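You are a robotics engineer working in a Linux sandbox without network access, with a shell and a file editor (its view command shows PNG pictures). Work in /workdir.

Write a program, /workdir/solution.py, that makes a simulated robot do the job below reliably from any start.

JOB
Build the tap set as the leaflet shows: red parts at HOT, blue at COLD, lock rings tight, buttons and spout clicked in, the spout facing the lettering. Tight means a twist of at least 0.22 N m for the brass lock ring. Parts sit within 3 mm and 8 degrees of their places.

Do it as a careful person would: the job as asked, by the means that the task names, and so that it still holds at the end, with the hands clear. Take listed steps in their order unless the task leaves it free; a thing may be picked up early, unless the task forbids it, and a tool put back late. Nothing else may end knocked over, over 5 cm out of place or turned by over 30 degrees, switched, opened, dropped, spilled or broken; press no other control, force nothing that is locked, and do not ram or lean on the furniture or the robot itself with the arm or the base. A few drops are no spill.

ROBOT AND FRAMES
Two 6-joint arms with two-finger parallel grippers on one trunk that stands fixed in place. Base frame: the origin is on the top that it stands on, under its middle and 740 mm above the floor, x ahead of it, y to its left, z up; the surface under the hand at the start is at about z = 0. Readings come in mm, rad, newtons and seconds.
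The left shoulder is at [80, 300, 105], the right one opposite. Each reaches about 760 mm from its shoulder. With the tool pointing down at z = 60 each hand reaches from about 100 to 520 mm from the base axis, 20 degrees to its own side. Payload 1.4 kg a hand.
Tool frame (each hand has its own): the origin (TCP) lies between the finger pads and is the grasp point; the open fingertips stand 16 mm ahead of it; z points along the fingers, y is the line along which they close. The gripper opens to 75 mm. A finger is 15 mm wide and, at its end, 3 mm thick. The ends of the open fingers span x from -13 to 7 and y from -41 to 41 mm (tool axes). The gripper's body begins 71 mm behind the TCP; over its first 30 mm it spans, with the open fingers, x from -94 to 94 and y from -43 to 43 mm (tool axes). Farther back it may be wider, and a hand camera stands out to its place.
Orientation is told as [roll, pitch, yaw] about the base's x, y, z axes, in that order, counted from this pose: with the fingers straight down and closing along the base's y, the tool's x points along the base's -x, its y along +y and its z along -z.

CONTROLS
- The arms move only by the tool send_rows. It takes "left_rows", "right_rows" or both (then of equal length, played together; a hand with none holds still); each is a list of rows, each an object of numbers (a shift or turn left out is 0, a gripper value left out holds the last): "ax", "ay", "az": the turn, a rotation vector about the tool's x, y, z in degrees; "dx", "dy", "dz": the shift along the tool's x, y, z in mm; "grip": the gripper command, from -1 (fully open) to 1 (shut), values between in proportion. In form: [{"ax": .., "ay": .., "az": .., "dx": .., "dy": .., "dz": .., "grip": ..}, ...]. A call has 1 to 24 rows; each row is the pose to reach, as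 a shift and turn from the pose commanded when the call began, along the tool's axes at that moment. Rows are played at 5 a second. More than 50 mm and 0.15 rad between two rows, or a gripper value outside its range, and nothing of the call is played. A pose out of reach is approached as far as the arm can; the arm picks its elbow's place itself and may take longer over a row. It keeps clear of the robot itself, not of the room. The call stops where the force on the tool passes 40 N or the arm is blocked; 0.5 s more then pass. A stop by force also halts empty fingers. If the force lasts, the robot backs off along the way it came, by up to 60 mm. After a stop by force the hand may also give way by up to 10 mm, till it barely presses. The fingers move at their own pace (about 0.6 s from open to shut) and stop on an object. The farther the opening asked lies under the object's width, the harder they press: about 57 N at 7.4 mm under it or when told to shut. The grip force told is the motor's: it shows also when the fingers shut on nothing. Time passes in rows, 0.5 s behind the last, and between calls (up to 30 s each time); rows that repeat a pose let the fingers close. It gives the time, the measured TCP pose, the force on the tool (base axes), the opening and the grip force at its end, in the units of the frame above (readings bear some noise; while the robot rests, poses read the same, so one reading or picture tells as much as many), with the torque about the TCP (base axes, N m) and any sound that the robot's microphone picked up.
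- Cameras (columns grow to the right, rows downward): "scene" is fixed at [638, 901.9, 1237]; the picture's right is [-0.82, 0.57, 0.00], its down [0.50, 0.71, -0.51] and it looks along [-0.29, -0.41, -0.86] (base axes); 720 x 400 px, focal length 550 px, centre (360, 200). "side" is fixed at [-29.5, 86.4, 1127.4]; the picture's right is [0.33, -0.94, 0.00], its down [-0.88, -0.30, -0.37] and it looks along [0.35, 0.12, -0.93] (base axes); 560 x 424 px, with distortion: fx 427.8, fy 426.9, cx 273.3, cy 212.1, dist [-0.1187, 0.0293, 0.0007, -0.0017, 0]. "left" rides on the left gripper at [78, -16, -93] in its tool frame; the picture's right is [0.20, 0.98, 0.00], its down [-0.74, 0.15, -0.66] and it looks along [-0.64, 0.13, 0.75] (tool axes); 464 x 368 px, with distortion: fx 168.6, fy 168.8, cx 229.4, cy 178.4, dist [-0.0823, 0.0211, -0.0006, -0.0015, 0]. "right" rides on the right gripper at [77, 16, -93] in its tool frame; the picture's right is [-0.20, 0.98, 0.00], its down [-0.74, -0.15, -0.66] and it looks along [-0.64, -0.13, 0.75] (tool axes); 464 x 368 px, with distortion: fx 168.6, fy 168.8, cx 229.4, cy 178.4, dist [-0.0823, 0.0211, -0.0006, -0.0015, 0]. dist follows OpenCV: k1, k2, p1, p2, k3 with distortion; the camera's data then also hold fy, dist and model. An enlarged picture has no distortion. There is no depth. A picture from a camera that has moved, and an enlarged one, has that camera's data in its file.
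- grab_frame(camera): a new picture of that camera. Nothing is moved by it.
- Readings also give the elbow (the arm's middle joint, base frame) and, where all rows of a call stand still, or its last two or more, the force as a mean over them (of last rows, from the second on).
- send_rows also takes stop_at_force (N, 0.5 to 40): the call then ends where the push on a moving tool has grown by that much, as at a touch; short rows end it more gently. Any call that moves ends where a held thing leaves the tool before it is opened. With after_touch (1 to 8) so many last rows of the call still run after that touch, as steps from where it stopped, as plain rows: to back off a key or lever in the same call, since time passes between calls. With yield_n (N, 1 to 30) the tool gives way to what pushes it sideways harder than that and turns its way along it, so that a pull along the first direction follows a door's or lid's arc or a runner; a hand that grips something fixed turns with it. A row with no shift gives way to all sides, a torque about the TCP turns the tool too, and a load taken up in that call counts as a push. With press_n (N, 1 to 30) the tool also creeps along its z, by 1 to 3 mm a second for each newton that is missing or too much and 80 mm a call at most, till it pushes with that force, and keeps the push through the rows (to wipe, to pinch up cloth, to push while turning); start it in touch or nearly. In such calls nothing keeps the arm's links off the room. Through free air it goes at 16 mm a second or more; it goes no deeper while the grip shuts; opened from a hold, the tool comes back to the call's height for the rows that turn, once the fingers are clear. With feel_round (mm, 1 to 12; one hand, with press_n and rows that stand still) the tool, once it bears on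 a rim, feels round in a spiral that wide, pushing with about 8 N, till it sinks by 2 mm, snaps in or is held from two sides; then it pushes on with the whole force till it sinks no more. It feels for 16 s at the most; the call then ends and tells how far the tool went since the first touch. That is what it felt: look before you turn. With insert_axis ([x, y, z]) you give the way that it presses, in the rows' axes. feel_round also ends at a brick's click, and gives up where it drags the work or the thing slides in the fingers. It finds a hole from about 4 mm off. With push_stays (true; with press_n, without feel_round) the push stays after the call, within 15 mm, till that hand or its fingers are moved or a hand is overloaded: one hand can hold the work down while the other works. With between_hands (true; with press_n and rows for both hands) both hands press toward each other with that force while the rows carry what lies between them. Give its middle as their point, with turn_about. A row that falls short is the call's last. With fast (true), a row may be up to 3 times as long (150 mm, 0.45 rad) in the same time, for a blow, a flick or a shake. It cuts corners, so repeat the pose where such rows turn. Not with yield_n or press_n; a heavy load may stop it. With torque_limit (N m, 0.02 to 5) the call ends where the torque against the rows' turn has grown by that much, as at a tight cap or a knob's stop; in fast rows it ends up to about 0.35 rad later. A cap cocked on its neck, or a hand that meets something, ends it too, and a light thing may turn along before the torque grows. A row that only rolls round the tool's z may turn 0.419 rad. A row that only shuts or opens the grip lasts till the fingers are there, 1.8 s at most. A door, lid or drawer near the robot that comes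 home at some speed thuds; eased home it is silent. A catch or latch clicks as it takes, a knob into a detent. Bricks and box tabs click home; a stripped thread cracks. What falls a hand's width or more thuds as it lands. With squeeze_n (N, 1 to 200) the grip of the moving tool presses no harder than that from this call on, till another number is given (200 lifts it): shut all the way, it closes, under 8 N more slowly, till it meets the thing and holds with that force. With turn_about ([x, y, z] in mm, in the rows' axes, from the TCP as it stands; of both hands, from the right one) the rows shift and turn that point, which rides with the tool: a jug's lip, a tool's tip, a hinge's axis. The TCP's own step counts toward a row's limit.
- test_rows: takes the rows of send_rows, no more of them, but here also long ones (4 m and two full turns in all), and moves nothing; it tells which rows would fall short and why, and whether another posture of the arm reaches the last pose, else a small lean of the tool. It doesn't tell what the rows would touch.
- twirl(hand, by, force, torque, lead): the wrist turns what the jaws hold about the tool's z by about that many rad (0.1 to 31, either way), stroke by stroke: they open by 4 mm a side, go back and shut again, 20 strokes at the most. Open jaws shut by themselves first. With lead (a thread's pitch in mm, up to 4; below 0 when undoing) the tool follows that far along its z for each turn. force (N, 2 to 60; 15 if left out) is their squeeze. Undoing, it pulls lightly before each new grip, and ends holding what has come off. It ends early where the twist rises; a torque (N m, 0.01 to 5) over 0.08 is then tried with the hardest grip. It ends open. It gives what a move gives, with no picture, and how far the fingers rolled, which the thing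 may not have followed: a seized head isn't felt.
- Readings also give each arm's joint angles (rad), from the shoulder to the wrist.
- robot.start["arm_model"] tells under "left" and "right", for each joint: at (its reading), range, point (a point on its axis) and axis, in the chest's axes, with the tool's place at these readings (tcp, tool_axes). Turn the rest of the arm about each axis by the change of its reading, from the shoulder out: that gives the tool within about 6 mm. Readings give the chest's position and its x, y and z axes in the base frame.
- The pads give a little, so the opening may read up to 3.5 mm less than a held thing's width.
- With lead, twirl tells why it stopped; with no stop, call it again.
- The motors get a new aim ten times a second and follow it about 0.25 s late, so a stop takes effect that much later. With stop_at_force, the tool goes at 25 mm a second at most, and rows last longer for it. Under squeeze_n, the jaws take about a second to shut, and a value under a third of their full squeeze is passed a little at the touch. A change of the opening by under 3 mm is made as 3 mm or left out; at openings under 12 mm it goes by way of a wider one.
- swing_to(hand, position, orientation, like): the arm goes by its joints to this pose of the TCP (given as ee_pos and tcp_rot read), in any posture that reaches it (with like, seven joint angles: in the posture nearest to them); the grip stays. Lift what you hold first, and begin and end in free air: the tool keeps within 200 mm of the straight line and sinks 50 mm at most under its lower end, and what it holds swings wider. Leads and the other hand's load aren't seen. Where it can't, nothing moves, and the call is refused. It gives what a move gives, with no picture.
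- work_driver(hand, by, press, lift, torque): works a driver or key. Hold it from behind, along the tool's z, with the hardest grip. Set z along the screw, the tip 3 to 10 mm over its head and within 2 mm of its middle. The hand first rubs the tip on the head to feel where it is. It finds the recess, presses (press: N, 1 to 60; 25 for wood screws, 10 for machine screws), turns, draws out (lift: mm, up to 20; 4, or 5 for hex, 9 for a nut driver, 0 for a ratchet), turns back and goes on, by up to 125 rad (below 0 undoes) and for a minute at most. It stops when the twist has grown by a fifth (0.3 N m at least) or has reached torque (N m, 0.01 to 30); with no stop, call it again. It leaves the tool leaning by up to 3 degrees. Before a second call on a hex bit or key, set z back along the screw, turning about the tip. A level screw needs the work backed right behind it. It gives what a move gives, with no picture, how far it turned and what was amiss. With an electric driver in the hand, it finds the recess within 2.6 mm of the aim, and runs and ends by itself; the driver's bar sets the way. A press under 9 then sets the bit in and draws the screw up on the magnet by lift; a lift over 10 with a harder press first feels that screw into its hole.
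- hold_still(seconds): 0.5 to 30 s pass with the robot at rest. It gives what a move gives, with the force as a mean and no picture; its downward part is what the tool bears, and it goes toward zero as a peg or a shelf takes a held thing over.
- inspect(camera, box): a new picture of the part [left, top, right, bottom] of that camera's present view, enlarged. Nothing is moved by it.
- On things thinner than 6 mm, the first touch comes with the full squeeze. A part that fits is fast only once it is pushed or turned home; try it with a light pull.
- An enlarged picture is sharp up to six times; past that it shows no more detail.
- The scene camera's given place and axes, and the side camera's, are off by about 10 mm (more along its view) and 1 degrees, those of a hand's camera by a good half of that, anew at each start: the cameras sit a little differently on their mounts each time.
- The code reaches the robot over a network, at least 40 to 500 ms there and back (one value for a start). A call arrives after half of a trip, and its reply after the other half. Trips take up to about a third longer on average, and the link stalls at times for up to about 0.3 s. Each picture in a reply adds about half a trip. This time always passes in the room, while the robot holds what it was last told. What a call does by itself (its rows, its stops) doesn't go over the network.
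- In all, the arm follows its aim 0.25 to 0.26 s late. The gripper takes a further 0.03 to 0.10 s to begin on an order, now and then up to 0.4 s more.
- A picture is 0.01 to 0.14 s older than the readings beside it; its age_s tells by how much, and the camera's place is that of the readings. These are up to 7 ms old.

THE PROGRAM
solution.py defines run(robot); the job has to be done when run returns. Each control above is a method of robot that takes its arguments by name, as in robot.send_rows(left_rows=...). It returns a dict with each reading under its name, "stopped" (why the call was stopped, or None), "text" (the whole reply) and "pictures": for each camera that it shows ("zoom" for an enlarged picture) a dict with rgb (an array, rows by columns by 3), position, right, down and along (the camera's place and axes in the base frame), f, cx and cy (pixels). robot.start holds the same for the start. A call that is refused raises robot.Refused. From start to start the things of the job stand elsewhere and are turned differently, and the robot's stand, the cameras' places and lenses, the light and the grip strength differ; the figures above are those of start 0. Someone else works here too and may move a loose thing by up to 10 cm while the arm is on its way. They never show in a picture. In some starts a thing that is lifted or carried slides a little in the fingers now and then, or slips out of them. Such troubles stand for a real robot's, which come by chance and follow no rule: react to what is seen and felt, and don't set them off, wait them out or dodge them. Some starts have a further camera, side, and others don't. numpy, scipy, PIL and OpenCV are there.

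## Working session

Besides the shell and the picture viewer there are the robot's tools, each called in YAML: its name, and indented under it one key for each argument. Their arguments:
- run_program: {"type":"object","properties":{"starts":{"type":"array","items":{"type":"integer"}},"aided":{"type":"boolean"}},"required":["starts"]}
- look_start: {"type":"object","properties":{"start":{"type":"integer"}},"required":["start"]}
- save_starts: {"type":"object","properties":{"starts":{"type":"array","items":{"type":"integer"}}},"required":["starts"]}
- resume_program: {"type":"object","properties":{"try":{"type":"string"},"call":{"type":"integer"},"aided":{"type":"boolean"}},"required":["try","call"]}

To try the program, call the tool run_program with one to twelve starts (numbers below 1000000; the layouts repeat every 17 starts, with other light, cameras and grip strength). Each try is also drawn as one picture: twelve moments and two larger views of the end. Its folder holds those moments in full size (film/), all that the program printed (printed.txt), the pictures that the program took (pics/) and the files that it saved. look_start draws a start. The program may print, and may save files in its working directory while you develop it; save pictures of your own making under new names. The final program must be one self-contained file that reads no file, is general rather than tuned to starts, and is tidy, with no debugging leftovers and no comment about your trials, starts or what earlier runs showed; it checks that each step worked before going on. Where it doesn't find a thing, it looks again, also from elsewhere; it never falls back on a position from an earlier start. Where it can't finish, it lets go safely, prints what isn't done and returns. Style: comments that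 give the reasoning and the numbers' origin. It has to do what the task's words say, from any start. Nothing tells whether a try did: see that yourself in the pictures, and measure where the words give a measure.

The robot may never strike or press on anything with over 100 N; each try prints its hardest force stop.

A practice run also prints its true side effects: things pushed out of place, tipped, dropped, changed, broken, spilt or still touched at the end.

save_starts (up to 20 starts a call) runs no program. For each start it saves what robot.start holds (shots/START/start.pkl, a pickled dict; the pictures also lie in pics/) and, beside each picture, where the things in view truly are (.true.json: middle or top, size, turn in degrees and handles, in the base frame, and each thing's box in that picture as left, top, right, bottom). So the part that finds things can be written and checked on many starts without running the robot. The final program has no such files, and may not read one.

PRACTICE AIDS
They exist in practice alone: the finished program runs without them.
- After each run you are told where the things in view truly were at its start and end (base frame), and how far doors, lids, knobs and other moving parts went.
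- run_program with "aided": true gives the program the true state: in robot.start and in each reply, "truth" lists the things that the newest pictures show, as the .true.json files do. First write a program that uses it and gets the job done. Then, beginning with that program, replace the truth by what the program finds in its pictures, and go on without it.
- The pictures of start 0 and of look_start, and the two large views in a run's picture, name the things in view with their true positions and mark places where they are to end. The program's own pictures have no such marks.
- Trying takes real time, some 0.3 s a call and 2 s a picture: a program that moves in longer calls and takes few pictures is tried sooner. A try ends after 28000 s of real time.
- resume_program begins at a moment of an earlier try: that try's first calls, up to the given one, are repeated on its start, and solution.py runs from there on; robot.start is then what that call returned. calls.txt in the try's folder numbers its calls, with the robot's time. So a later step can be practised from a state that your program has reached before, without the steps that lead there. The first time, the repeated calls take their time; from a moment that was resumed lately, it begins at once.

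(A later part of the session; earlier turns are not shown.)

```bash
cd /workdir && sed -n 1,386p src/j_fit.py
```

```text
# ----------------------------------------------------------------------------------------------
# Fitting
# ----------------------------------------------------------------------------------------------

TIGHT, RING_TIGHT = 0.22, 4.5      # N m, as the job asks; mm of a tight ring over the deck
HAND_SIDE, HAND_SWEEP = 60, 115      # mm that the fingers' roots stand out sideways and at most, with 10 to spare
PATIENCE = 4000      # s after which a step that has failed is not tried again; the job takes a third of that


def at_home(kind):
    """A finished part's pose in its seat's frame."""
    return shift(z=RING_TIGHT if kind is RING else kind.home)


def swivelled(pose, point, degrees):
    """A pose turned about the upright through a point."""
    return shift(*point) @ turn('z', degrees) @ shift(*-point) @ pose


def well_down(kind, place):
    """Whether a part with this pose in a seat's frame has entered that seat. Anywhere else within 7 mm of the
    axis it would stand higher."""
    return norm(place[:2, 3]) < 7 and place[2, 3] < kind.home + kind.proud and place[2, 2] > 0.99


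def nearest_home(kind, place):
    """The right pose nearest to this one, both in a seat's frame, and whether the part counts as there. The
    limits are the job's 3 mm and 8 degrees, less about twice the error of the measurement."""
    homes = at_home(kind) @ kind.turns[:1 if kind is SPOUT else None]
    errors = gap(homes, place)
    best = norm(errors[:, 3:], axis=1).argmin()
    aside, high, askew = norm(errors[best, :2]), errors[best, 2], norm(errors[best, 3:6 if kind.period else 5])
    return homes[best], aside < 2.5 and high < 2.2 and askew < 6


class Fitter(Picker):
    """Fits the parts on the deck. A seat is named by its y in the deck's frame."""

    # -- looking

    def look_at_seat(self, y):
        """A seat's frame as the main arm's camera sees it, from the deck and what is fitted there: close round the
        seat, or else farther along. The picture tells the tilt less well than the calibration does; where it
        tells little at all, that alone is used."""
        arm, seat = self.main, self.deck @ shift(y=y)
        for span in (45, 135):
            here = [thing for thing in self.things if thing.fitted and abs(gap(seat, thing.pose)[1]) < span]
            shape = sum((thing.shape.moved(inv(seat) @ thing.pose) for thing in here), DECK.moved(shift(y=-y)))
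            points = carry(seat, [*grid((58, 14.5), (span, 15), (0, 1)), (0, 0, 68)])
            if arm.lens().inside(arm.lens().project(points)).mean() > 0.2:
                view = arm.zoom(box_round(arm.lens(), points, 2))
                others = [(thing.shape, arm.pose @ arm.held if thing is arm.load else thing.pose)
                          for thing in self.things if thing not in here]
                fit = Fit(shape, seat, [view], [2, 2, 1.5, 0.06, 0.06, 0.4], (2.5, 1.5, 0.8, 0.4, 0.2), others)
                self.note('seat', Thing(Kind('seat', shape, 0), seat), view, fit)
                if fit.quality > GOOD_FIT and norm(gap(seat, fit.pose)[:3]) < 6:
                    return fit.pose
        return seat

    def step_back(self, kind, y):
        """Take the main camera to a place near a seat from which it shows, at a slant, what may be on it."""
        arm, seat = self.main, self.deck @ shift(y=y)
        top = max(kind.home + kind.shape.high[2] + 3, 72)      # over the valve's pin at least
        spots = carry(seat, [(-40, 0, 3), (0, -40, 3), (0, 40, 3), (0, 0, top), (0, 0, top + 10)])
        poses, seen = self.lookouts(arm, spots)
        ways = (poses @ arm.mount)[:, :3, 3] - seat[:3, 3]
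        merits = seen.mean(axis=1) ** 2 * np.minimum(angle(ways, UP), 35) / norm(ways, axis=1)
        self.travel(arm, poses[merits.argmax()])

    def look_on_seat(self, thing, frame, rise, spin):
        """The pose, in a seat's frame, of a part that may stand there up to 'rise' mm higher than it should, and up
        to 'spin' degrees turned from how it was last; None if it is not seen. The fit is held to the seat's
        axis, which makes the height and the turn the more exact."""
        arm, kind = self.main, thing.kind
        deepest = LOOSE_SPOUT if kind is SPOUT and not self.link.clicked else at_home(kind)
        turned = frame @ turn('z', heading((inv(frame) @ thing.pose)[:3, 0]))
        guesses = turned @ turn('z', grid((spin * bool(kind.period), 5))[:, 0]) @ deepest
        view = zoom_on(arm, kind.shape, np.concatenate([guesses, shift(z=rise) @ guesses]), 6)
        others = [(DECK, frame @ shift(y=-gap(self.deck, frame)[1]))]
        others += [(other.shape, other.pose) for other in self.things if other.fitted and other is not thing]
        if kind is SPOUT:      # it may be cocked any way about the seat's rim
            # A fit that is lower than a loose spout can stand has taken a dark reflection for the faint top of its
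            # arch, and is made again at a fixed height.
            for play in rise / 4, 0.1:
                guess, spread = shift(z=play / 2) @ turned @ deepest, np.array([0.5, 0.5, play, 2.5, 2.5, spin / 2])
                fit = likeliest_fit(kind.shape, guess, turned @ shift(z=8), spread, view, others)
                if self.link.clicked or gap(turned @ deepest, fit.pose)[2] > -2:
                    break
        else:
            rises, slack = np.outer(np.arange(-2, rise), UP), [0.3, 0.3, 2, 1.5, 1.5, 5]
            fit = best_fit(kind.shape, guesses, rises, view, slack, others=others, tries=3)
        self.note('on', Thing(kind, turned @ deepest), view, fit)
        place = inv(frame) @ fit.pose
        # The spout's outline is like nothing else; a new round part is told from what is under it by its colour.
        right = kind is SPOUT or thing.fitted or appearance(view, kind.shape, fit.pose, others + view.own())[1] > 0.3
        return place if right and fit.quality > GOOD_FIT and place[2, 3] > deepest[2, 3] - 4 else None

    def confirm(self, thing, y):
        """Check that a part that has been let go sits at its place. One picture may mislead, so a fault is
        believed only if it shows from two more places."""
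        seat = self.deck @ shift(y=y)
        for again in range(3):
            if again or thing.kind is SPOUT:      # the spout is too large to be seen from right over it
                self.step_back(thing.kind, y)
            place = self.look_on_seat(thing, self.look_at_seat(y), 8, 8)
            if place is not None:
                home, there = nearest_home(thing.kind, place)
                self.log('confirm', gap(home, place))
                thing.pose, thing.fitted = seat @ (home if there else place), there
                if there:
                    return
        raise Trouble('the %s does not sit at its place' % thing.kind.name)

    # -- putting on

    def insert(self, y):
        """Bring the part in the main hand onto its seat. Returns the frame of the seat, turned as the part is."""
        arm, kind = self.main, self.main.load.kind
        bottom = kind.home + (2 if kind is SPOUT else -2)      # the spout must not click in yet
        for radius in (2.0, 3.5, 2.0, 3.0):
            costs = self.seat_costs(kind, y, inv(arm.held)[None], self.heights(arm))[0]
            if not np.isfinite(costs.min()):
                raise Trouble('the %s sits too badly in the fingers to be fitted' % kind.name)
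            turned = kind.turns[costs.argmin()]
            over = self.deck @ shift(y=y, z=kind.over) @ turned @ inv(arm.held)
            if norm(gap(arm.pose, over)[:3]) > 15:
                self.travel(arm, over)
            arm.settle(over, 1.5, 2)
            self.look_in_hand(arm)
            frame, height = self.look_at_seat(y) @ turned, kind.over - 7
            # The chamfers lead a part in from 1.5 mm off. Where it stands on a rim instead, the soft arm cannot
            # rub it across, so it is raised and tried at six spots round about. The handle's square is also turned
            # a little.
            ways = turn('z', RANDOM.uniform(0, 60) + np.array([0, 120, 240, 60, 180, 300]))[:, :3, 0]
            spots = frame @ shift(*radius * ways.T) @ turn('z', (kind is HANDLE) * 2 * radius * ways[:, 0])
            for spot in [frame, *spots]:
                arm.reach(shift(z=height + 3) @ spot @ inv(arm.held), 0.6)
                height = self.lower(arm, spot, bottom)
                self.log('low', gap(frame, arm.pose @ arm.held), gap(frame, spot)[:2])
                if height < kind.home + kind.proud:
                    return frame
            arm.glide(line(arm.pose, shift(z=kind.over - height) @ arm.pose, 7.0))
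        raise Trouble('the %s does not go onto its seat' % kind.name)

    def press(self, tool, frame, forces):
        """From this pose of the tool, push the part in the fingers straight down its seat, harder and harder till
        it clicks, and once more, since a catch that has only just taken may pop out again. Then let go."""
        arm = self.main
        for force in forces:
            clicked = self.link.clicked
            arm.glide([tool] * 2, push=[force - 2, force], point=frame[:3, 3])
            self.log('press', force, self.link.readings[arm.name + '_ft_force'], gap(frame, arm.pose @ arm.held))
            if clicked:
                break
        self.let_go(arm, HOVER, seat_opening(arm.load.kind))
        if not self.link.clicked:
            raise Trouble('it has not clicked in')

    def tighten(self, ring, y):
        """Screw a ring down in strokes about its own axis, then draw it tight by the wrist's torque."""
        arm, seat = self.main, self.deck @ shift(y=y)
        facings = heading(seat[:3, 3] - arm.base) + np.arange(112, -113, -8)      # clockwise from above
        tools = tool_at(np.tile(carry(seat, [0, 0, RING.home + 2 + TIP]), (len(facings), 1)), facings)
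        deepest = shift(z=RING_TIGHT - RING.home) @ tools
        heights, points = self.heights(arm, ring), hand_cloud(50)
        # A spout that stands in the block may leave the hand little room; then short strokes are the better.
        bulk = points[points[:, 2] < -30]
        spare = sum(heights.clearance(deepest, bulk, margin) > margin - 2 for margin in (2, 6, 10, 14))
        spare *= (arm.room(deepest) > 4) & (heights.clearance(deepest, points, 2) > 0)
        strokes = [np.arange(first, first + count) for count in range(4, 18) for first in range(len(spare) - count + 1)]
        middle = len(spare) // 2
        stroke = max(strokes, key=lambda arc: spare[arc].min() ** 2 * (len(arc) - 1.5 - 0.1 * abs(arc.mean() - middle)))
        self.log('stroke', facings[stroke[[0, -1]]], spare[stroke].min())
        if not spare[stroke].min():
            raise Trouble('there is no room to turn the lock ring')
        arm.set_grip(50)
        self.travel(arm, shift(z=HOVER) @ tools[stroke[len(stroke) // 2]])
        seen = self.look_at_seat(y)
        arm.reach(shift(z=20) @ seen @ inv(seat) @ tools[stroke[len(stroke) // 2]], 1.5)
        tools, seat, turned = shift(*seen[:3, 3] - seat[:3, 3]) @ tools[stroke], seen, 0.0
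        arm.reach(tools[len(tools) // 2], 1.5)
        for _ in range(int(6 * 360 / (8 * len(tools) - 8))):      # the thread has a little over three turns
            sunk = shift(z=-min(turned / 360 * 1.5, RING.home - RING_TIGHT))      # its pitch is 1.5 mm
            back = wrap(heading(-tools[0, :3, 0]) - heading(-arm.pose[:3, 0]))
            arm.follow(swivelled(sunk @ tools[0], seat[:3, 3], np.linspace(-back, 0, int(abs(back) / 8) + 2)[1:]), 0)
            arm.reach(sunk @ tools[0], 1.5)
            arm.set_grip(0, squeeze_n=22)      # with this squeeze the pads slip before the thread is strained
            try:
                arm.glide(sunk @ tools[1:], push=2.0, torque_limit=0.2)
                turned += 8 * len(tools) - 8
                self.log('stroke', turned, self.link.readings[arm.name + '_torque'], arm.opening)
            except Stopped:
                self.log('stroke stopped', turned, self.link.readings[arm.name + '_torque'])
                arm.set_grip(50)
                arm.reach(sunk @ tools[len(tools) // 3], 1.0)
                if self.draw_tight(sunk @ tools[len(tools) // 3]):
                    return arm.reach(shift(z=25) @ arm.pose, 2.0)
            arm.set_grip(50)
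        raise Trouble('the lock ring does not get tight')

    def draw_tight(self, tool):
        """With the full grip, turn on by small steps till the twist is twice what is asked for, which leaves
        room for the wrist's friction of up to 0.1 N m in the reading."""
        arm, tight = self.main, False
        arm.set_grip(0, squeeze_n=FULL_GRIP)
        for degrees in np.arange(2, 31, 2):
            arm.glide([tool @ turn('z', degrees)])
            twist = self.link.readings[arm.name + '_torque'][2]
            self.log('tight', degrees, twist)
            tight = twist > 2 * TIGHT
            if tight:
                break
        arm.glide([arm.pose])
        arm.set_grip(50)
        return tight

    def turn_home(self, spout):
        """Take the spout, which stands loosely in its seat, from above, and turn it to the lettering in as many
        grips as that takes. Only then is it pushed home, since it no longer swivels once it has clicked."""
        arm = self.main
        for left in range(7, -1, -1):
            yaw = heading((inv(self.deck) @ spout.pose)[:3, 0])
            spout.pose = self.deck @ turn('z', yaw) @ LOOSE_SPOUT
            number, end = self.turning_grip(spout, self.deck @ at_home(SPOUT), yaw)
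            if not self.go_over(arm, spout, spout.pose @ SPOUT.grips.before[number], SPOUT.grips.openings[number]):
                continue
            frame = self.look_at_seat(0.0)
            place = self.look_on_seat(spout, frame, 8, 20)
            if place is None:
                raise Trouble('the spout is not seen on its seat')
            if abs(wrap(heading(place[:3, 0]) - yaw)) > 10:      # it has swivelled, so the grip needs thinking over
                spout.pose = frame @ place
                continue
            self.close_on(arm, spout, frame @ place, number)
            # It clicks in only if it is upright within a degree or so.
            turns = np.linspace(yaw + wrap(heading(place[:3, 0]) - yaw), end, int(abs(yaw - end) / 5) + 2)
            cocked = norm(gap(turn('z', turns[0]) @ LOOSE_SPOUT, place)[2:5]) > 3      # then its turn is seen less well
            self.log('turn spout', yaw, turns[0], end, gap(turn('z', turns[0]) @ LOOSE_SPOUT, place), SPOUT.grips.after[number, :3, 3])
            tools = frame @ turn('z', turns) @ shift(z=max(place[2, 3], SPOUT.home + 2)) @ inv(arm.held)
            arm.glide([*line(arm.pose, tools[0], 2.5, 1.5), *tools[1:]])
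            if end == 0 and not (cocked and left > 4):
                return self.press(self.aim_spout(frame), frame, (8, 13, 18, 23, 28, 33))
            self.let_go(arm, HOVER, seat_opening(SPOUT))
        raise Trouble('the spout cannot be turned to the lettering')

    def aim_spout(self, frame):
        """Hold the spout upright and toward the lettering just over its home, and return the tool's pose for that.
        Its round tube may have turned in the fingers, and 4 degrees would put its middle 3 mm aside."""
        arm, raised_home = self.main, frame @ shift(z=SPOUT.home + 2)
        arm.reach(raised_home @ inv(arm.held), 0.6)
        for _ in range(3):
            held = arm.held
            self.look_in_hand(arm)
            slip = gap(held, arm.held)[5]      # the seat holds it in all other ways
            self.log('slip', gap(held, arm.held), heading((inv(frame) @ arm.pose @ arm.held)[:3, 0]), str([(t['yaw'], t['tilt'], t['centre']) for t in self.link.readings.get('truth') or [] if 'silver spout' in t['name']]))
            arm.held = held
            if abs(slip) < 2:
                break
            arm.held = held @ turn('z', slip)
            arm.glide(line(arm.pose, raised_home @ inv(arm.held), 8.0, 2.0))
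        return frame @ shift(z=SPOUT.home) @ inv(arm.held)

    def turning_grip(self, spout, goal, yaw):
        """The number of the grip that turns the spout, which stands this far turned from a goal, farthest toward
        that, and the turn that is left then. It is near the spigot's axis, since a push anywhere else would cock
        the spout."""
        arm, grips = self.main, SPOUT.grips
        numbers, costs = self.best_grips(arm, spout, 0.8 * norm(grips.after[:, :2, 3], axis=1))
        if not len(numbers):
            raise Trouble('the spout cannot be taken where it stands')
        picks = np.unique(np.round(np.geomspace(1, len(numbers), 400)).astype(int) - 1)
        turns = np.linspace(yaw, 0, int(abs(yaw) / 6) + 2)
        tools = goal @ turn('z', turns) @ grips.after[numbers[picks], None]
        heights = self.heights(arm, spout)
        ways = self.pose_costs(arm, tools.reshape(-1, 4, 4), seat_opening(SPOUT), heights, (0, HOVER))
        ways = ways.reshape(len(picks), -1)
        steps = np.maximum(np.cumprod(ways < 120, axis=1).sum(axis=1), 1)
        ends, left = ways[np.arange(len(picks)), steps - 1].clip(0, 120), len(turns) - steps
        best = np.argmin(costs[picks] + ends + 10 * left + 60 * (left > 0))
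        return numbers[picks[best]], turns[steps[best] - 1]

    def make_room(self, y, needed):
        """A spout that stands in the block is as high as the fingers' roots are when they work at a seat. If its
        arch is nearer to this seat than needed, swivel it in its hole till it is beyond the hand's sweep."""
        arm, opening, turns = self.main, seat_opening(SPOUT), np.array(sorted(range(-170, 181, 10), key=abs))
        seats, arch = carry(self.deck, [(0, y, 0), (0, 0, 0), (0, -y, 0)]), TUBE[6:, :3, 3]
        spout = next((thing for thing in self.things if thing.in_block), None)
        for _ in range(5 if spout else 0):
            poses = swivelled(spout.pose, spout.pose[:3, 3], turns)
            rooms = norm(carry(poses, arch)[:, :, None, :2] - seats[:, :2], axis=-1).min(axis=1) - TUBE_RADII[-1]
            free = self.heights(arm, spout).clearance(poses, arch, 24) > TUBE_RADII[-1]
            best = np.argmax(np.minimum(rooms.min(axis=1), HAND_SWEEP) * free - 0.1 * np.abs(turns))
            self.log('room', rooms[0], turns[best], rooms[best])
            if rooms[0, 0] > needed or not turns[best]:
                break
            number, left = self.turning_grip(spout, poses[best], -turns[best])
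            seen = self.approach(arm, spout, SPOUT.grips.before[number], opening)
            if seen is not None:
                self.close_on(arm, spout, seen, number)
                by = turns[best] + left
                with contextlib.suppress(Stopped):      # the look after it tells how far it has come
                    arm.glide(swivelled(arm.pose, seen[:3, 3], np.linspace(0, by, int(abs(by) / 5) + 2)[1:]))
                self.let_go(arm, HOVER, opening)
                self.pinpoint(arm, spout)
        self.busy = None

    def straighten(self, y):
        """A handle has 7 degrees of play on its square, and a hand at work beside it may have brushed it round.
        Returns whether it is seen to be straight; if not, it is turned back."""
        arm, seat, grips = self.main, self.deck @ shift(y=y), HANDLE.grips
        handle = next(thing for thing in self.things if thing.kind is HANDLE and abs(gap(seat, thing.pose)[1]) < 20)
        self.step_back(HANDLE, y)
        place = self.look_on_seat(handle, self.look_at_seat(y), 1, 10)
        if place is None:
            return False
        askew = wrap(heading(place[:3, 0]), HANDLE.period)
        self.log('askew', askew)
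        place = at_home(HANDLE) @ turn('z', heading(place[:3, 0]))
        handle.pose = seat @ place
        if abs(askew) < 4:
            return True
        number = self.best_grips(arm, handle, 2 * angle(grips.after[:, :3, 2], -UP))[0][0]
        if self.go_over(arm, handle, handle.pose @ grips.before[number], grips.openings[number]):
            frame = self.look_at_seat(y)
            try:
                self.close_on(arm, handle, frame @ place, number)
                arm.glide(swivelled(arm.pose, frame[:3, 3], [-askew / 2, -askew]))
            finally:
                self.let_go(arm, HOVER)
        return False

    # -- the job

    def seated(self, kind, y):
        """The part of this kind that an earlier attempt has left on this seat and that need not come off again."""
        for thing in self.things:
            place = inv(self.deck @ shift(y=y)) @ thing.pose
            if thing.kind is kind and well_down(kind, place):
                good = self.link.clicked if kind in BUTTONS else kind in (RING, SPOUT) or nearest_home(kind, place)[1]
                return thing if good else None

    def fit(self, kind, y):
        thing = self.seated(kind, y)
        if not thing:
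            thing, self.link.sounds = self.fetch(kind, y), ''
            frame = self.insert(y)
            if kind in BUTTONS:
                self.press(self.main.pose, frame, (6, 10, 14, 19, 25))
            else:
                self.let_go(self.main, HOVER if kind is SPOUT else 25, seat_opening(kind))
        self.busy = self.main, thing
        if kind is RING:
            self.tighten(thing, y)
        if kind is SPOUT and not self.link.clicked:
            self.turn_home(thing)
        self.confirm(thing, y)

    def free_hand(self, y):
        """After a mishap: get the hand empty and clear. Returns the part that it was dealing with, if the place
        of that is now in doubt."""
        for arm in self.arms:
            arm.anchor()
        if not self.busy:
            return None
        arm, thing = self.busy
        if arm.load and holds(arm) and not well_down(thing.kind, inv(self.deck @ shift(y=y)) @ arm.pose @ arm.held):
            return self.put_aside(arm)
        if arm.load and not holds(arm):      # it has slipped out, and lies somewhere below
            thing.pose, arm.load = thing.kind.grounded(arm.pose @ arm.held), None
        with contextlib.suppress(Stopped):      # the next route leads on from wherever the hand has got to
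            self.let_go(arm, HOVER)
        return thing

    def find_again(self, thing, y):
        """Look for a part on its seat, if it was last near that, and else round its last place."""
        kind, seat = thing.kind, self.deck @ shift(y=y)
        if norm(gap(seat, thing.pose)[:2]) < 40:
            thing.pose = seat @ shift(z=kind.home) @ turn('z', heading((inv(seat) @ thing.pose)[:3, 0]))
            for _ in range(3):
                self.step_back(kind, y)
                place = self.look_on_seat(thing, self.look_at_seat(y), kind.over - kind.home - 6, 45)
                if place is not None:
                    thing.pose = seat @ place
                    return
        self.search_anew(thing)
```

```bash
cd /workdir && grep -n "spout\|SPOUT\|TUBE" src/b_things.py | head -60; echo; cat src/i_work.py
```

```text
75:SPOUT_RISE, SPOUT_BEND, SPOUT_ARC = 81.7, 39.5, 148.3
78:def along_spout(degrees):
79:    """The frame on the spout's tube this far round its bend, with z along the tube."""
80:    return shift(x=-SPOUT_BEND, z=SPOUT_RISE) @ turn('y', -np.asarray(degrees, float)) @ shift(x=SPOUT_BEND)
83:def spout_shape():
85:    foot = lathe(spigot + [(16.3, 21), (16.3, 23), (10.5, 27), (10.5, SPOUT_RISE)],
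88:    bend = Shape((carry(along_spout(np.linspace(0, SPOUT_ARC, 15)), circle), CHROME))
89:    nozzle = lathe([(10.5, 0), (12, 0), (12, 14.3), (0, 14.3)], GOLD, 24).moved(along_spout(SPOUT_ARC))
188:SPOUT = Kind('spout', spout_shape(), 360,
190:             + [(along_spout(a) @ across(0, 24), 21, a / 4) for a in range(15, 140, 20)],
192:# Before it is pushed home, the spout stands a little higher and leans to its nozzle as far as the seat lets it.
193:LOOSE_SPOUT = shift(z=SPOUT.home + 12) @ turn('y', -3.6) @ shift(z=-11)
195:HOLE_FLOOR, HOLE_LEAN = 5.0, 3.0      # the block's holes: mm over the table, degrees of play for the spout
200:    """The pose of the spout in a hole of the block, where it leans to its nozzle."""
219:        return self.kind is SPOUT and self.pose[2, 2] > 0.99 and self.level < 2 * HOLE_FLOOR

# ----------------------------------------------------------------------------------------------
# Taking parts and setting them down
# ----------------------------------------------------------------------------------------------

FULL_GRIP = 200


class Picker(Finder):
    """Takes parts, carries them and sets them down."""

    def pinpoint(self, arm, thing, span=14):
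        """Update a thing's pose, and return it just as this arm's camera sees it from close by. Moves are aimed
        at that pose, so the calibration's remaining errors drop out."""
        if thing.in_block:
            thing.pose = in_hole(thing.pose[:2, 3], heading(thing.pose[:3, 0]))
        view, others = zoom_on(arm, thing.shape, thing.pose, span), self.near(thing.middle, thing)
        about = shift(*thing.middle)
        upright = abs(thing.pose[2, 2]) > 0.99
        yaws = {0: [0], 90: np.arange(-40, 45, 10)}.get(thing.kind.period if upright else 360, [-8, -4, 0, 4, 8])
        guesses = about @ turn('z', yaws) @ inv(about) @ thing.pose
        # Far out and close to the foot, the calibration misses heights by 6 mm. A standing part is held to its
        # tilt in the fit: seen from above, its top and its foot would else be taken for one another.
        tilt = 0.1 if thing.in_block else 0.3 if upright and thing.kind is not SPOUT else 3
        slack, offsets = [3, 3, 1.5 if tilt < 1 else 3, tilt, tilt, 5], grid((span, 1), (span, 1), (0, 1))
        fit = finest(best_fit(thing.shape, shift(z=z) @ guesses, offsets, view, slack, others=others)
                     for z in (0, -6, 6))
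        if thing.kind is SPOUT and not thing.in_block and fit.quality < 0.65:      # it may lean at any angle
            second = refit_spout(self.cover(view, thing), Heights(self.standing(thing)), thing.pose, others)
            fit = finest([fit, Fit(SPOUT.shape, second.pose, [view], [3] * 6, others=others)])
        elif thing.kind is not SPOUT and thing.fallen:      # from afar, one way up may pass for another
            ray = unit(thing.middle - view.eye)
            second = finest(find_resting(thing.kind, rest, view, ray, thing.level, others) for rest in thing.kind.rests)
            fit = second if second.quality > fit.quality + 0.02 else fit
        self.note('seen', thing, view, fit)
        if fit.quality < GOOD_FIT:
            raise Trouble('the %s is not where it was' % thing.kind.name)
        thing.pose = shift(z=thing.level) @ thing.kind.grounded(fit.pose)      # a picture tells heights worst
        return fit.pose

    def look_in_hand(self, arm):
        """Measure how the part sits in the fingers: it may have slid along the pads or turned between them. The
        pads leave it little freedom in the other ways, except that the spout's round tube can roll."""
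        thing = arm.load
        if not holds(arm):
            raise Trouble('the %s is not in the fingers' % thing.kind.name)
        view = zoom_on(arm, thing.shape, arm.pose @ arm.held, 8)
        spread = [4, 1, 4, 6, 8, 6] if thing.kind is SPOUT else [3, 0.7, 3, 1.2, 4, 0.7 if thing.kind in VALVES else 3]
        pinch, others = view.hand @ shift(z=TIP / 2), self.near(view.hand[:3, 3])
        fit = likeliest_fit(thing.shape, view.hand @ arm.held, pinch, np.array(spread), view, others)
        self.note('held', thing, view, fit)
        arm.held = inv(view.hand) @ fit.pose

    def go_over(self, arm, thing, tool, opening):
        """Bring the open fingers to the doorstep of this pose at a thing, if the robot allows the pose. It counts
        as failed till the work there is done."""
        self.busy = arm, thing
        self.failed_grips.append((arm, tool))
        self.log('grip', arm.name, thing.kind.name, thing.middle, 'lean', angle(tool[:3, 2], -UP), 'opening', opening)
        if self.heights(arm).clearance(arm.pose, hand_cloud(opening), 2) < 0:      # they straddle a valve's pin
            arm.glide(line(arm.pose, backed(arm, arm.pose, HOVER), 9.0))
        arm.set_grip(opening)
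        self.log('spare', arm.spare(arm.motors(tool), opening))
        return self.travel(arm, backed(arm, tool, HOVER), arm.inward(tool))

    def go_in(self, arm, goal):
        """From its doorstep, go to a pose among things."""
        arm.settle(backed(arm, goal, HOVER - 10), 1.5, 2)
        arm.reach(goal)
        self.log('in', gap(goal, arm.pose))
        if norm(gap(arm.pose, goal)[:3]) > 4:
            raise Trouble('the fingers met something on their way')

    def approach(self, arm, thing, tool, opening):
        """Go to the doorstep of this pose of the tool, which is given in a thing's frame, and look at the thing.
        Returns its pose as seen, or None if the plan needs thinking over, as when it lies much differently."""
        planned = thing.pose @ tool
        if not self.go_over(arm, thing, planned, opening):
            return None
        seen = self.pinpoint(arm, thing)
        change = gap(planned, thing.pose @ tool)
        if norm(change[:3]) > 9 or norm(change[3:]) > 7:
            self.failed_grips.pop()
            return None
        return seen if arm.allows([backed(arm, seen @ tool, HOVER - 10), seen @ tool]) else None

    def close_on(self, arm, thing, seen, number):
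        """From close by, go to a grip on a thing at the pose where it was seen, and shut the fingers."""
        before, after, _, width, _ = (values[number] for values in thing.kind.grips)
        self.go_in(arm, seen @ before)
        # The pads centre the part and set it square; the hand's other errors stay in the grip.
        arm.held = step(gap(arm.pose, seen @ before) * [1, 0, 1, 0, 1, 0]) @ inv(after)
        arm.set_grip(0, squeeze_n=FULL_GRIP)
        if not width - 4 < arm.opening < width + 2.5:      # the pads give by up to 3.5 mm
            raise Trouble('the fingers shut to %.0f mm on the %s' % (arm.opening, thing.kind.name))
        arm.load = thing
        self.failed_grips.pop()

    def take(self, arm, thing, number):
        """Take a part and lift it. False if the grip needs thinking over."""
        seen = self.approach(arm, thing, thing.kind.grips.before[number], thing.kind.grips.openings[number])
        if seen is None:
            return False
        self.close_on(arm, thing, seen, number)
        if thing.in_block:      # lifted as it leans, it could jam in its hole and take the block along
            pivot = arm.pose @ arm.held @ shift(z=10)
            arm.reach(pivot @ turn('y', HOLE_LEAN) @ inv(pivot) @ arm.pose)
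        self.lift(arm)
        self.look_in_hand(arm)
        return True

    def lift(self, arm):
        """Raise the part in the fingers. One that reaches under the deck is first slid out; one on a seat or in
        the block, which no short slide frees, rises straight till it is free."""
        heights, shape = self.heights(arm), arm.load.shape
        points = carry(arm.pose @ arm.held, cloud(shape, shape.radius / 15))
        buried = -heights.clearance(np.eye(4), points, 2)
        if buried > 12:
            slides = shift(*grid((24, 3), (24, 3), (0, 1)).T) @ shift(z=2)
            free = (heights.clearance(slides, points, 6) > -8) & (arm.room(slides @ arm.pose) > 2)
            free &= heights.clearance(slides @ arm.pose, hand_cloud(round(arm.opening)), 2) > -3
            if free.any():
                arm.glide(line(arm.pose, min(slides[free], key=norm) @ arm.pose, 4.0))
            elif buried > LIFT - 8:
                arm.glide(line(arm.pose, shift(z=buried + 8 - LIFT) @ arm.pose, 7.0))
        arm.glide(line(arm.pose, raised(arm, arm.pose), 7.0))

    def let_go(self, arm, back, opening=0.0):
        """Open the fingers with no strain left in the arm, and draw them back."""
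        arm.glide([arm.pose])
        if arm.load:
            arm.load.pose, arm.load = arm.pose @ arm.held, None
        arm.set_grip(max(opening_for(arm.opening), opening))
        arm.glide(line(arm.pose, backed(arm, arm.pose, back), 9.0))

    def set_down(self, arm, pose):
        """Set the part in the fingers on the table. The table is felt for, since its height is known to 4 mm only."""
        thing = arm.load
        self.travel(arm, shift(z=LIFT) @ pose @ inv(arm.held))
        self.look_in_hand(arm)
        arm.reach(shift(z=8) @ pose @ inv(arm.held), 2.0)
        self.lower(arm, pose, -8.0, 3.0)
        self.let_go(arm, HOVER)
        thing.pose = thing.kind.grounded(thing.pose)

    def lower(self, arm, frame, bottom, stride=6.0):
        """Lower the part in the fingers over the frame, a stride at a time, which presses with some 4 N.
        Returns its height over the frame when it has reached the bottom, stopped sinking or jammed. A jammed part
        gives in the fingers, so only the force tells of it: friction and the push together read as 9 N at most."""
        height = height_over(frame, arm)
        while height > bottom + 0.7:
            before, way = height, np.linspace(height, max(height - stride, bottom), 3)[1:]
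            arm.glide(shift(z=way) @ frame @ inv(arm.held), push=[0, 1.5])
            height = height_over(frame, arm)
            if before - height < 0.8 or self.link.readings[arm.name + '_ft_force'][2] > 13:
                break
        return height

    def put_aside(self, arm):
        """Set the part in the fingers down at a free place, or else back where it was taken."""
        thing, back = arm.load, arm.load.pose
        if self.heights(arm).clearance(arm.pose @ arm.held, cloud(thing.shape, thing.shape.radius / 15), 2) < 15:
            self.lift(arm)
        self.look_in_hand(arm)
        poses = self.free_places(thing, self.heights(arm))
        prospects = self.prospects(thing, poses, (), ())
        cost, _, pose = self.resting_place(arm, thing, inv(arm.held)[None], np.zeros(1), poses, prospects)
        self.set_down(arm, pose if np.isfinite(cost) else back)

    def push_out(self, thing, arm, opening, tool, way, slide):
        """Slide a part as best_push has planned it."""
        behind = inv(thing.pose) @ tool
        seen = self.approach(arm, thing, behind, opening)
        if seen is not None:
            tool = shift(*(seen @ behind)[:3, 3] - tool[:3, 3]) @ tool
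            self.go_in(arm, tool)
            arm.glide([*line(tool, shift(*way) @ tool, 3.0), shift(*way - 2 * unit(way)) @ tool])
            self.log('pushed', gap(shift(*way) @ tool, arm.pose))
            thing.pose = shift(*slide) @ thing.pose
            arm.glide(line(arm.pose, backed(arm, arm.pose, HOVER), 9.0))

    def fetch(self, kind, y):
        """Get a part of this kind into the main hand with a grip that can fit it. A part that lies too far,
        on its side or hemmed in is first moved, by either hand, to where it lies better."""
        for _ in range(12):
            thing = self.loose(kind, self.deck @ shift(y=y))
            cost, number = self.direct_grip(thing, y)
            toppled = kind is not SPOUT and thing.pose[2, 2] < 0.95
            cost += 150 * toppled      # a hand that leans far fits a part less surely
            # An easy grip costs some 30. A move has its own risks, so it has to save a good deal.
            detour = np.inf
            if cost > 100:
                detour, arm, other_number, pose = self.way_up(thing) if toppled else self.better_place(thing, y)
            least = min(cost, detour + 50)
            push = self.best_push(thing) if least > (1000 if toppled else 170) else (np.inf,)
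            self.log('costs', cost, detour, push[0])
            if push[0] < least:
                self.log('push', push[2], push[5], angle(push[3][:3, 2], -UP))
                self.push_out(thing, *push[1:])
            elif detour + 50 < cost:
                self.log('move to', pose[:3, 3], angle(pose[:3, 2], UP))
                if self.take(arm, thing, other_number):
                    self.set_down(arm, pose)
                    if toppled and pose[2, 2] < 0.999:      # it falls or rolls to some rest
                        self.search_anew(thing)
                    self.park(self.other(self.main))
            elif number is None:
                self.busy = self.main, thing
                raise Trouble('neither hand can take the %s where it lies' % kind.name)
            elif self.take(self.main, thing, number):
                return thing
        raise Trouble('no grip on the %s lets it be fitted' % kind.name)


def holds(arm):
    return arm.opening > arm.load.kind.grips.widths.min() - 4


def height_over(frame, arm):
    return (arm.pose @ arm.held)[2, 3] - frame[2, 3]
```

```bash
cd /workdir && cat src/b_things.py | sed -n 1,260p; cat dev/ld.py; cat dev/lg.sh
```

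```text
# ----------------------------------------------------------------------------------------------
# Models of the hand and of the things; their sizes are measured in enlarged pictures
# ----------------------------------------------------------------------------------------------

# The finger's sections from its root to its tip, for the finger on the +y side with its pad at y = 0.
FINGER = [(-92, 9, 3.2, 29, -66), (-92, 8.2, 2.8, 25, -58), (-62, 7.8, 2.5, 22.6, -55), (-25.8, 7.4, -0.4, 6.3, -15.2),
          (-7.1, 7.7, -0.4, 1.75, 9.7), (-4, 5.5, -0.4, 1.7, 11.7)]
TIP = 14.0      # the fingers touch a table this far ahead of the TCP, a little beyond what is seen of them
HULL = [*FINGER[:2], *FINGER[3:5], (*FINGER[4][:4], TIP)]      # as it meets things: the notch in its back gives no room
MIRROR = np.diag([1.0, -1.0, 1.0, 1.0])
BODY = block(-92, 12, -43, 43, -130, -68, DARK)
CAMERA = block(64, 100, -32, 32, -120, -82, DARK)
WRIST = block(-90, 2, -45, 45, -215, -130, DARK)
LIMB = lathe([(0, -50), (55, -50), (55, 300), (0, 300)], DARK, 12)


@functools.lru_cache(64)
def fingers(opening, sections=len(FINGER)):
    finger = prism(FINGER[-sections:], DARK).moved(shift(y=opening / 2))
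    return finger + finger.moved(MIRROR)


def hand_parts(hand, opening):
    return [(fingers(round(opening, 1)), hand), (BODY, hand)]


# The deck's frame: the origin on its top at the middle seat, x away from the lettering, y toward HOT.
DECK_HEIGHT, SEAT_HEIGHT, SEAT_PITCH = 56.3, 13.0, 100.0
SEAT = lathe([(9.5, 0), (13.55, 0), (13.55, SEAT_HEIGHT), (9.5, SEAT_HEIGHT), (9.5, 0)], BRASS)
DECK = (block(-58.1, 49.5, -159.8, 159.8, -17.4, 0, CREAM)
        + block(-58.1, 49.5, -159.8, -142, -DECK_HEIGHT, -17.4, CREAM)
        + block(-58.1, 49.5, 142, 159.8, -DECK_HEIGHT, -17.4, CREAM)
        + SEAT.moved(shift(y=-SEAT_PITCH)) + SEAT + SEAT.moved(shift(y=SEAT_PITCH)))


def valve_shape(colour):
    body = [(0, 0), (8.1, 0), (8.9, 0.8), (8.9, 7.9), (8.9, 22), (12.5, 22), (12.5, 25), (7, 25), (7, 31.9), (5, 34),
            (5, 44), (0, 44)]
    return (lathe(body, [colour] * 3 + [BRASS] * 4 + [colour] * 2 + [BRASS] * 2, 32)
            + prism([(-3.5, 3.5, -3.5, 3.5, 44), (-3.5, 3.5, -3.5, 3.5, 63.8), (-2.6, 2.6, -2.6, 2.6, 66.3)], BRASS)
            + lathe([(2.6, 66.3), (2.6, 75.2), (1.8, 76), (0, 76)], BRASS, 16))


def ring_shape():
    return lathe([(16, 0), (17.8, 0), (18, 15), (17, 16), (7.6, 16), (7.6, 13), (14, 13), (14, 0), (16, 0)], BRASS)


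def bell_shape():
    outside = [(23, 0), (27, 0), (27, 2.9), (22.4, 5.9), (22.5, 22), (20.8, 27.5), (18.7, 32.3), (16.4, 35),
               (13.4, 36.7), (5.5, 38)]
    inside = [(5.5, 35.5), (12, 34.5), (15, 32.8), (17, 30.5), (19.5, 24), (20, 0), (23, 0)]
    return lathe(outside + inside, CHROME)


def handle_shape():
    hub = [(5.3, 0), (10.2, 0), (10.2, 6.5), (14.8, 7.1), (16.9, 12.9), (16.7, 16.9), (14.6, 21.5), (9.3, 22.5),
           (5.4, 22.5)]
    hole = [[(-k, -k, z), (k, -k, z), (k, k, z), (-k, k, z)]
            for k, z in ((5.5, 22.5), (3.7, 22.5), (3.7, 1.2), (4.7, 0), (5.5, 0))]
    # The flat top mirrors other things than the shoulder round it, so it counts as another metal, with an edge.
    shape = lathe(hub, [GOLD] * 7 + [BRASS], 32) + Shape((np.array(hole, float), [BRASS] + [GOLD] * 3))
    arm = lathe([(3.9, 13), (5.6, 23.6), (5.2, 25.4), (4, 27), (2.2, 28), (0, 28.3)], CHROME, 16)
    arm = arm.moved(shift(z=14.2) @ turn('y', 90))
    return sum((arm.moved(turn('z', a)) for a in (0, 90, 180, 270)), shape)


def button_shape(colour):
    return lathe([(0, 10), (2.7, 10), (2.7, 1), (3.7, 0), (8.5, 0), (8.5, 11), (7.2, 12.5), (0, 12.5)], colour, 32)


def collar_shape():
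    return lathe([(20, 0), (27, 0), (27, 8.9), (18.9, 14), (14.05, 14), (14.05, 0), (20, 0)], GOLD)


SPOUT_RISE, SPOUT_BEND, SPOUT_ARC = 81.7, 39.5, 148.3


def along_spout(degrees):
    """The frame on the spout's tube this far round its bend, with z along the tube."""
    return shift(x=-SPOUT_BEND, z=SPOUT_RISE) @ turn('y', -np.asarray(degrees, float)) @ shift(x=SPOUT_BEND)


def spout_shape():
    spigot = [(0, 0), (7.7, 0)] + [(8.9, z) for z in (1.2, 6.2, 7.8, 13.2, 14.8, 21)]      # with two rubber rings
    foot = lathe(spigot + [(16.3, 21), (16.3, 23), (10.5, 27), (10.5, SPOUT_RISE)],
                 [BRASS] * 3 + [DARK, BRASS] * 2 + [CHROME] * 4, 24)
    circle = carry(turn('z', np.arange(24) * 15), [(10.5, 0, 0)])[:, 0]
    bend = Shape((carry(along_spout(np.linspace(0, SPOUT_ARC, 15)), circle), CHROME))
    nozzle = lathe([(10.5, 0), (12, 0), (12, 14.3), (0, 14.3)], GOLD, 24).moved(along_spout(SPOUT_ARC))
    return foot + bend + nozzle


def across(z, turns=36):
    """Pinches across a part's axis at this height: frames whose y is the line along which fingers close."""
    return shift(z=z) @ turn('z', np.arange(turns) * 360 / turns)


# The tool's poses in the part's frame before and after the fingers shut, their openings then, and a cost.
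Grips = collections.namedtuple('Grips', 'before after openings widths costs')


class Kind:
    """A kind of thing. Its frame has the origin in the middle of its underside, and z up as it is fitted.

    period: the turn about z after which it looks the same, 0 for a round one.
    pinches: where it can be taken, as (frames, width, cost).
    least_bite: how far past a pinch the fingertips have to reach.
    rests: the ways in which it lies still on a table, as (tilt about x, turn about its own z); the usual one first.
    over, home: its height above the deck while it is aimed, and once it is fitted.
    proud: how far above home it may stand when it has entered its seat but is not yet pushed in.
    """

    def __init__(self, name, shape, period, pinches=(), rests=((0, 0),), over=0.0, home=0.0, proud=2.5, least_bite=2):
        self.name, self.shape, self.period, self.pinches = name, shape, period, pinches
        self.over, self.home, self.proud, self.least_bite = over, home, proud, least_bite
        self.rests = [self.grounded(turn('x', x) @ turn('z', z) @ shift(*-shape.middle)) for x, z in rests]
        self.turns = turn('z', np.arange(0, 360, period if 0 < period < 360 else 10))

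    def grounded(self, pose):
        """This pose, raised or lowered till the thing touches the table."""
        return shift(z=-lowest(pose, self.shape.quads[:, 0])) @ pose

    def seen_resting(self, pose, eye, level):
        """This pose, moved along the line of sight, which a picture tells least, till it rests at this level."""
        way = carry(pose, self.shape.middle) - eye
        return shift(*way * (level + self.grounded(pose)[2, 3] - pose[2, 3]) / way[2]) @ pose

    def falls(self):
        """For each whole degree of tilt at which the part may be let go on the table, the tilt at which it comes
        to rest: it rolls the way in which its weight sinks. The opening fingers may nudge it by 8 degrees."""
        tilts, corners = np.arange(181), self.shape.quads[:, 0] - cloud(self.shape, 1.2).mean(axis=0)
        heights, ends = -lowest(turn('x', tilts) @ turn('z', 45), corners), np.minimum(tilts + 8, 180)
        for _ in tilts:
            around = np.clip(ends + [[-1], [0], [1]], 0, 180)
            ends = around[heights[around].argmin(axis=0), tilts]
        return ends

    @property
    @functools.lru_cache(2)      # they take up to 25 MB for each kind
    def grips(self):
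        """All grips that take the part at a pinch and touch it nowhere else. The tips reach 2 to 11 mm past the
        pinch and may be 4 mm off its middle, to get at a part that is hemmed in; a deep bite in the middle is
        safest. As last resorts, the fingers open less, or one finger of the wide open hand draws a squat, round
        part to the other."""
        choices = np.arange(-180, 180, 7.5), np.linspace(self.least_bite, 11, 4), (-4, 0, 4)
        pitch, bite, aside = np.array(list(itertools.product(*choices))).T
        points, found = cloud(self.shape, self.shape.radius / 12), []
        heights, backs, outsides = np.array([(z, x, y) for x, _, _, y, z in HULL]).T
        for frames, width, cost in self.pinches:
            far, is_round = (75 - width) / 2 - 6, self.period == 0
            styles = [(opening_for(width), 0, 0)]      # the opening, how far the part is drawn, and a cost
            styles += [(round(width + 9), 0, 25)] * is_round + [(75, -far, 60), (75, far, 60)] * (is_round and far > 8)
            for frame in frames:
                tools = frame @ turn('y', -pitch) @ DOWN @ shift(x=aside, z=bite - TIP)
                x, y, z = np.moveaxis(carry(inv(tools), points), -1, 0)
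                swept = opening_for(width) / 2 + np.interp(z, heights, outsides) + 2
                beside = (np.abs(y) > width / 2 + 1) & (np.abs(y) < swept)
                fouled = beside & (z < TIP + 1) & (x < 10) & (x > np.interp(z, heights, backs) - 2)
                free = ~np.any(fouled | (z < heights[0] + 6), axis=1)
                for opening, drawn, risk in styles:
                    costs = cost + risk + 2.5 * (11 - bite) + 7 * np.abs(aside)
                    found.append((*np.broadcast_arrays(opening, width, drawn, costs[free]), np.float32(tools[free])))
        openings, widths, drawn, costs, tools = map(np.concatenate, zip(*found))
        return Grips(tools @ np.float32(shift(y=drawn)), tools, openings, widths, costs)


def opening_for(width):
    return np.minimum(np.round(width + 16), 75)


ANY_WAY_UP = (0, 0), (90, 0), (180, 0)
COLOURS = ('red', RED), ('blue', BLUE)
RED_VALVE, BLUE_VALVE = VALVES = tuple(
    Kind(name + ' valve', valve_shape(colour), 90, [(across(56, 4), 7, 0), (across(61, 4), 7, 20)],
         rests=((0, 0), (80.3, 0), (101.2, 0)), over=24, home=-8.3) for name, colour in COLOURS)
# The valve's top pin ends 68 mm above the deck, so parts that go over it are aimed from a little higher.
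RING = Kind('lock ring', ring_shape(), 0, [(across(9), 36, 0)], rests=ANY_WAY_UP, over=76, home=9.2)
BELL = Kind('bell cover', bell_shape(), 0, [(across(19), 45, 0), (across(1.5, 12), 54, 40)],
            rests=((0, 0), (103, 0), (180, 0)), over=76)
HANDLE = Kind('cross handle', handle_shape(), 90,
              [(across(15.5, 4), 56.6, 0), (turn('z', 45) @ across(15.5, 4), 33.4, 20)],
              rests=((0, 0), (45, 45), (180, 0)), over=76, home=38, least_bite=5)
RED_BUTTON, BLUE_BUTTON = BUTTONS = tuple(
    Kind(name + ' button', button_shape(colour), 0, [(across(8, 72), 17, 0)],
         rests=ANY_WAY_UP, over=76, home=60, proud=4.5) for name, colour in COLOURS)
COLLAR = Kind('collar', collar_shape(), 0, [(across(6.5), 54, 0)], rests=ANY_WAY_UP, over=36)
SPOUT = Kind('spout', spout_shape(), 360,
             [(across(z, 24), 21, 0) for z in (55, 75)]
             + [(along_spout(a) @ across(0, 24), 21, a / 4) for a in range(15, 140, 20)],
             rests=((93, 0), (-93, 0)), over=26, home=-8, proud=14)
# Before it is pushed home, the spout stands a little higher and leans to its nozzle as far as the seat lets it.
LOOSE_SPOUT = shift(z=SPOUT.home + 12) @ turn('y', -3.6) @ shift(z=-11)
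BLOCK = Kind('block', block(-35, 35, -100, 100, 0, 26, WOOD), 180)
HOLE_FLOOR, HOLE_LEAN = 5.0, 3.0      # the block's holes: mm over the table, degrees of play for the spout
LEAFLET = Kind('leaflet', prism([(-210, 210, -96.5, 96, 0), (-210, 210, 90, 96.5, 265)], CREAM), 360)


def in_hole(place, yaw):
    """The pose of the spout in a hole of the block, where it leans to its nozzle."""
    return shift(*place[:2], HOLE_FLOOR) @ turn('z', yaw) @ turn('y', -HOLE_LEAN)


class Thing:
    def __init__(self, kind, pose, fallen=False):
        self.kind, self.shape, self.pose, self.fallen, self.fitted = kind, kind.shape, pose, fallen, False

    @property
    def level(self):
        """The height of what it rests on."""
        return self.pose[2, 3] - self.kind.grounded(self.pose)[2, 3]

    @property
    def middle(self):
        return carry(self.pose, self.shape.middle)

    @property
    def in_block(self):
        return self.kind is SPOUT and self.pose[2, 2] > 0.99 and self.level < 2 * HOLE_FLOOR
import sys,pickle,glob; sys.path.insert(0,'/workdir/dev'); sys.path.insert(0,'/workdir')
from draw import *
def load(f):
    tag,name,pose,q,rgb,focal,centre,cam,hand,op=pickle.load(open(f,'rb'))
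    v=View(dict(rgb=rgb,f=focal[0],fy=focal[1],cx=centre[0],cy=centre[1],position=cam[:3,3],right=cam[:3,0],down=cam[:3,1],along=cam[:3,2])); v.hand,v.opening=hand,op
    return tag,name,pose,q,v
K={k.name:k for k in (RED_VALVE,BLUE_VALVE,RING,BELL,HANDLE,RED_BUTTON,BLUE_BUTTON,COLLAR,SPOUT,BLOCK)}
K['leaflet']=LEAFLET
def load2(f):
    D=pickle.load(open(f,'rb')); v=View(D['view']); v.hand,v.opening=D['view']['hand'],D['view']['opening']
    D['standing']=[(POLE,np.eye(4)),(FOOT,shift(60,300)),(FOOT,shift(60,-300))]+[(K[n].shape,p) for n,p in D['things']]+[(DECK,D['deck'])]
    return D,v
class R0:
    def __init__(s,n): s.start=pickle.load(open(f'/workdir/shots/{n%17}/start.pkl','rb'))
def job(run,number):
    j=Fitter(R0(int(run.split('start')[1]))); D,v=load2(f'/workdir/runs/{run}/{number:03d}.pkl'); F=pickle.load(open(f'/workdir/runs/{run}/found.pkl','rb'))
    j.deck=D['deck']; j.choose(j.arms[int(j.deck[1,3]<0)])
    for a,e in zip(j.arms,F[2]): a.set_errors(e)
    j.things=[Thing(K[n],p) for n,p in D['things']]
    for t in j.things:
        g=gap(j.deck,t.pose); t.fitted=abs(g[0])<0.01 and min(abs(g[1]-y) for y in (-100,0,100))<0.01
    return j,D,v
Arm.allows=lambda *a:True
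#!/bin/bash
# lg.sh run [starts]: short account of each try
r=$1; shift
for d in $(ls -d /workdir/runs/${r}_start* | sort -t t -k3 -n); do s=${d##*start}; [ -n "$1" ] && [[ ! " $* " =~ " $s " ]] && continue
echo "== $s L$((s%17))"; grep -E "TROUBLE|NO LOOK|>> |Error|TURNED|MOVED (valve block|tap set)" $d/log.txt | grep -v -E "torque grew|'heard': 'snap'" | cut -c1-${W:-150} | head -${N:-14}; done
```

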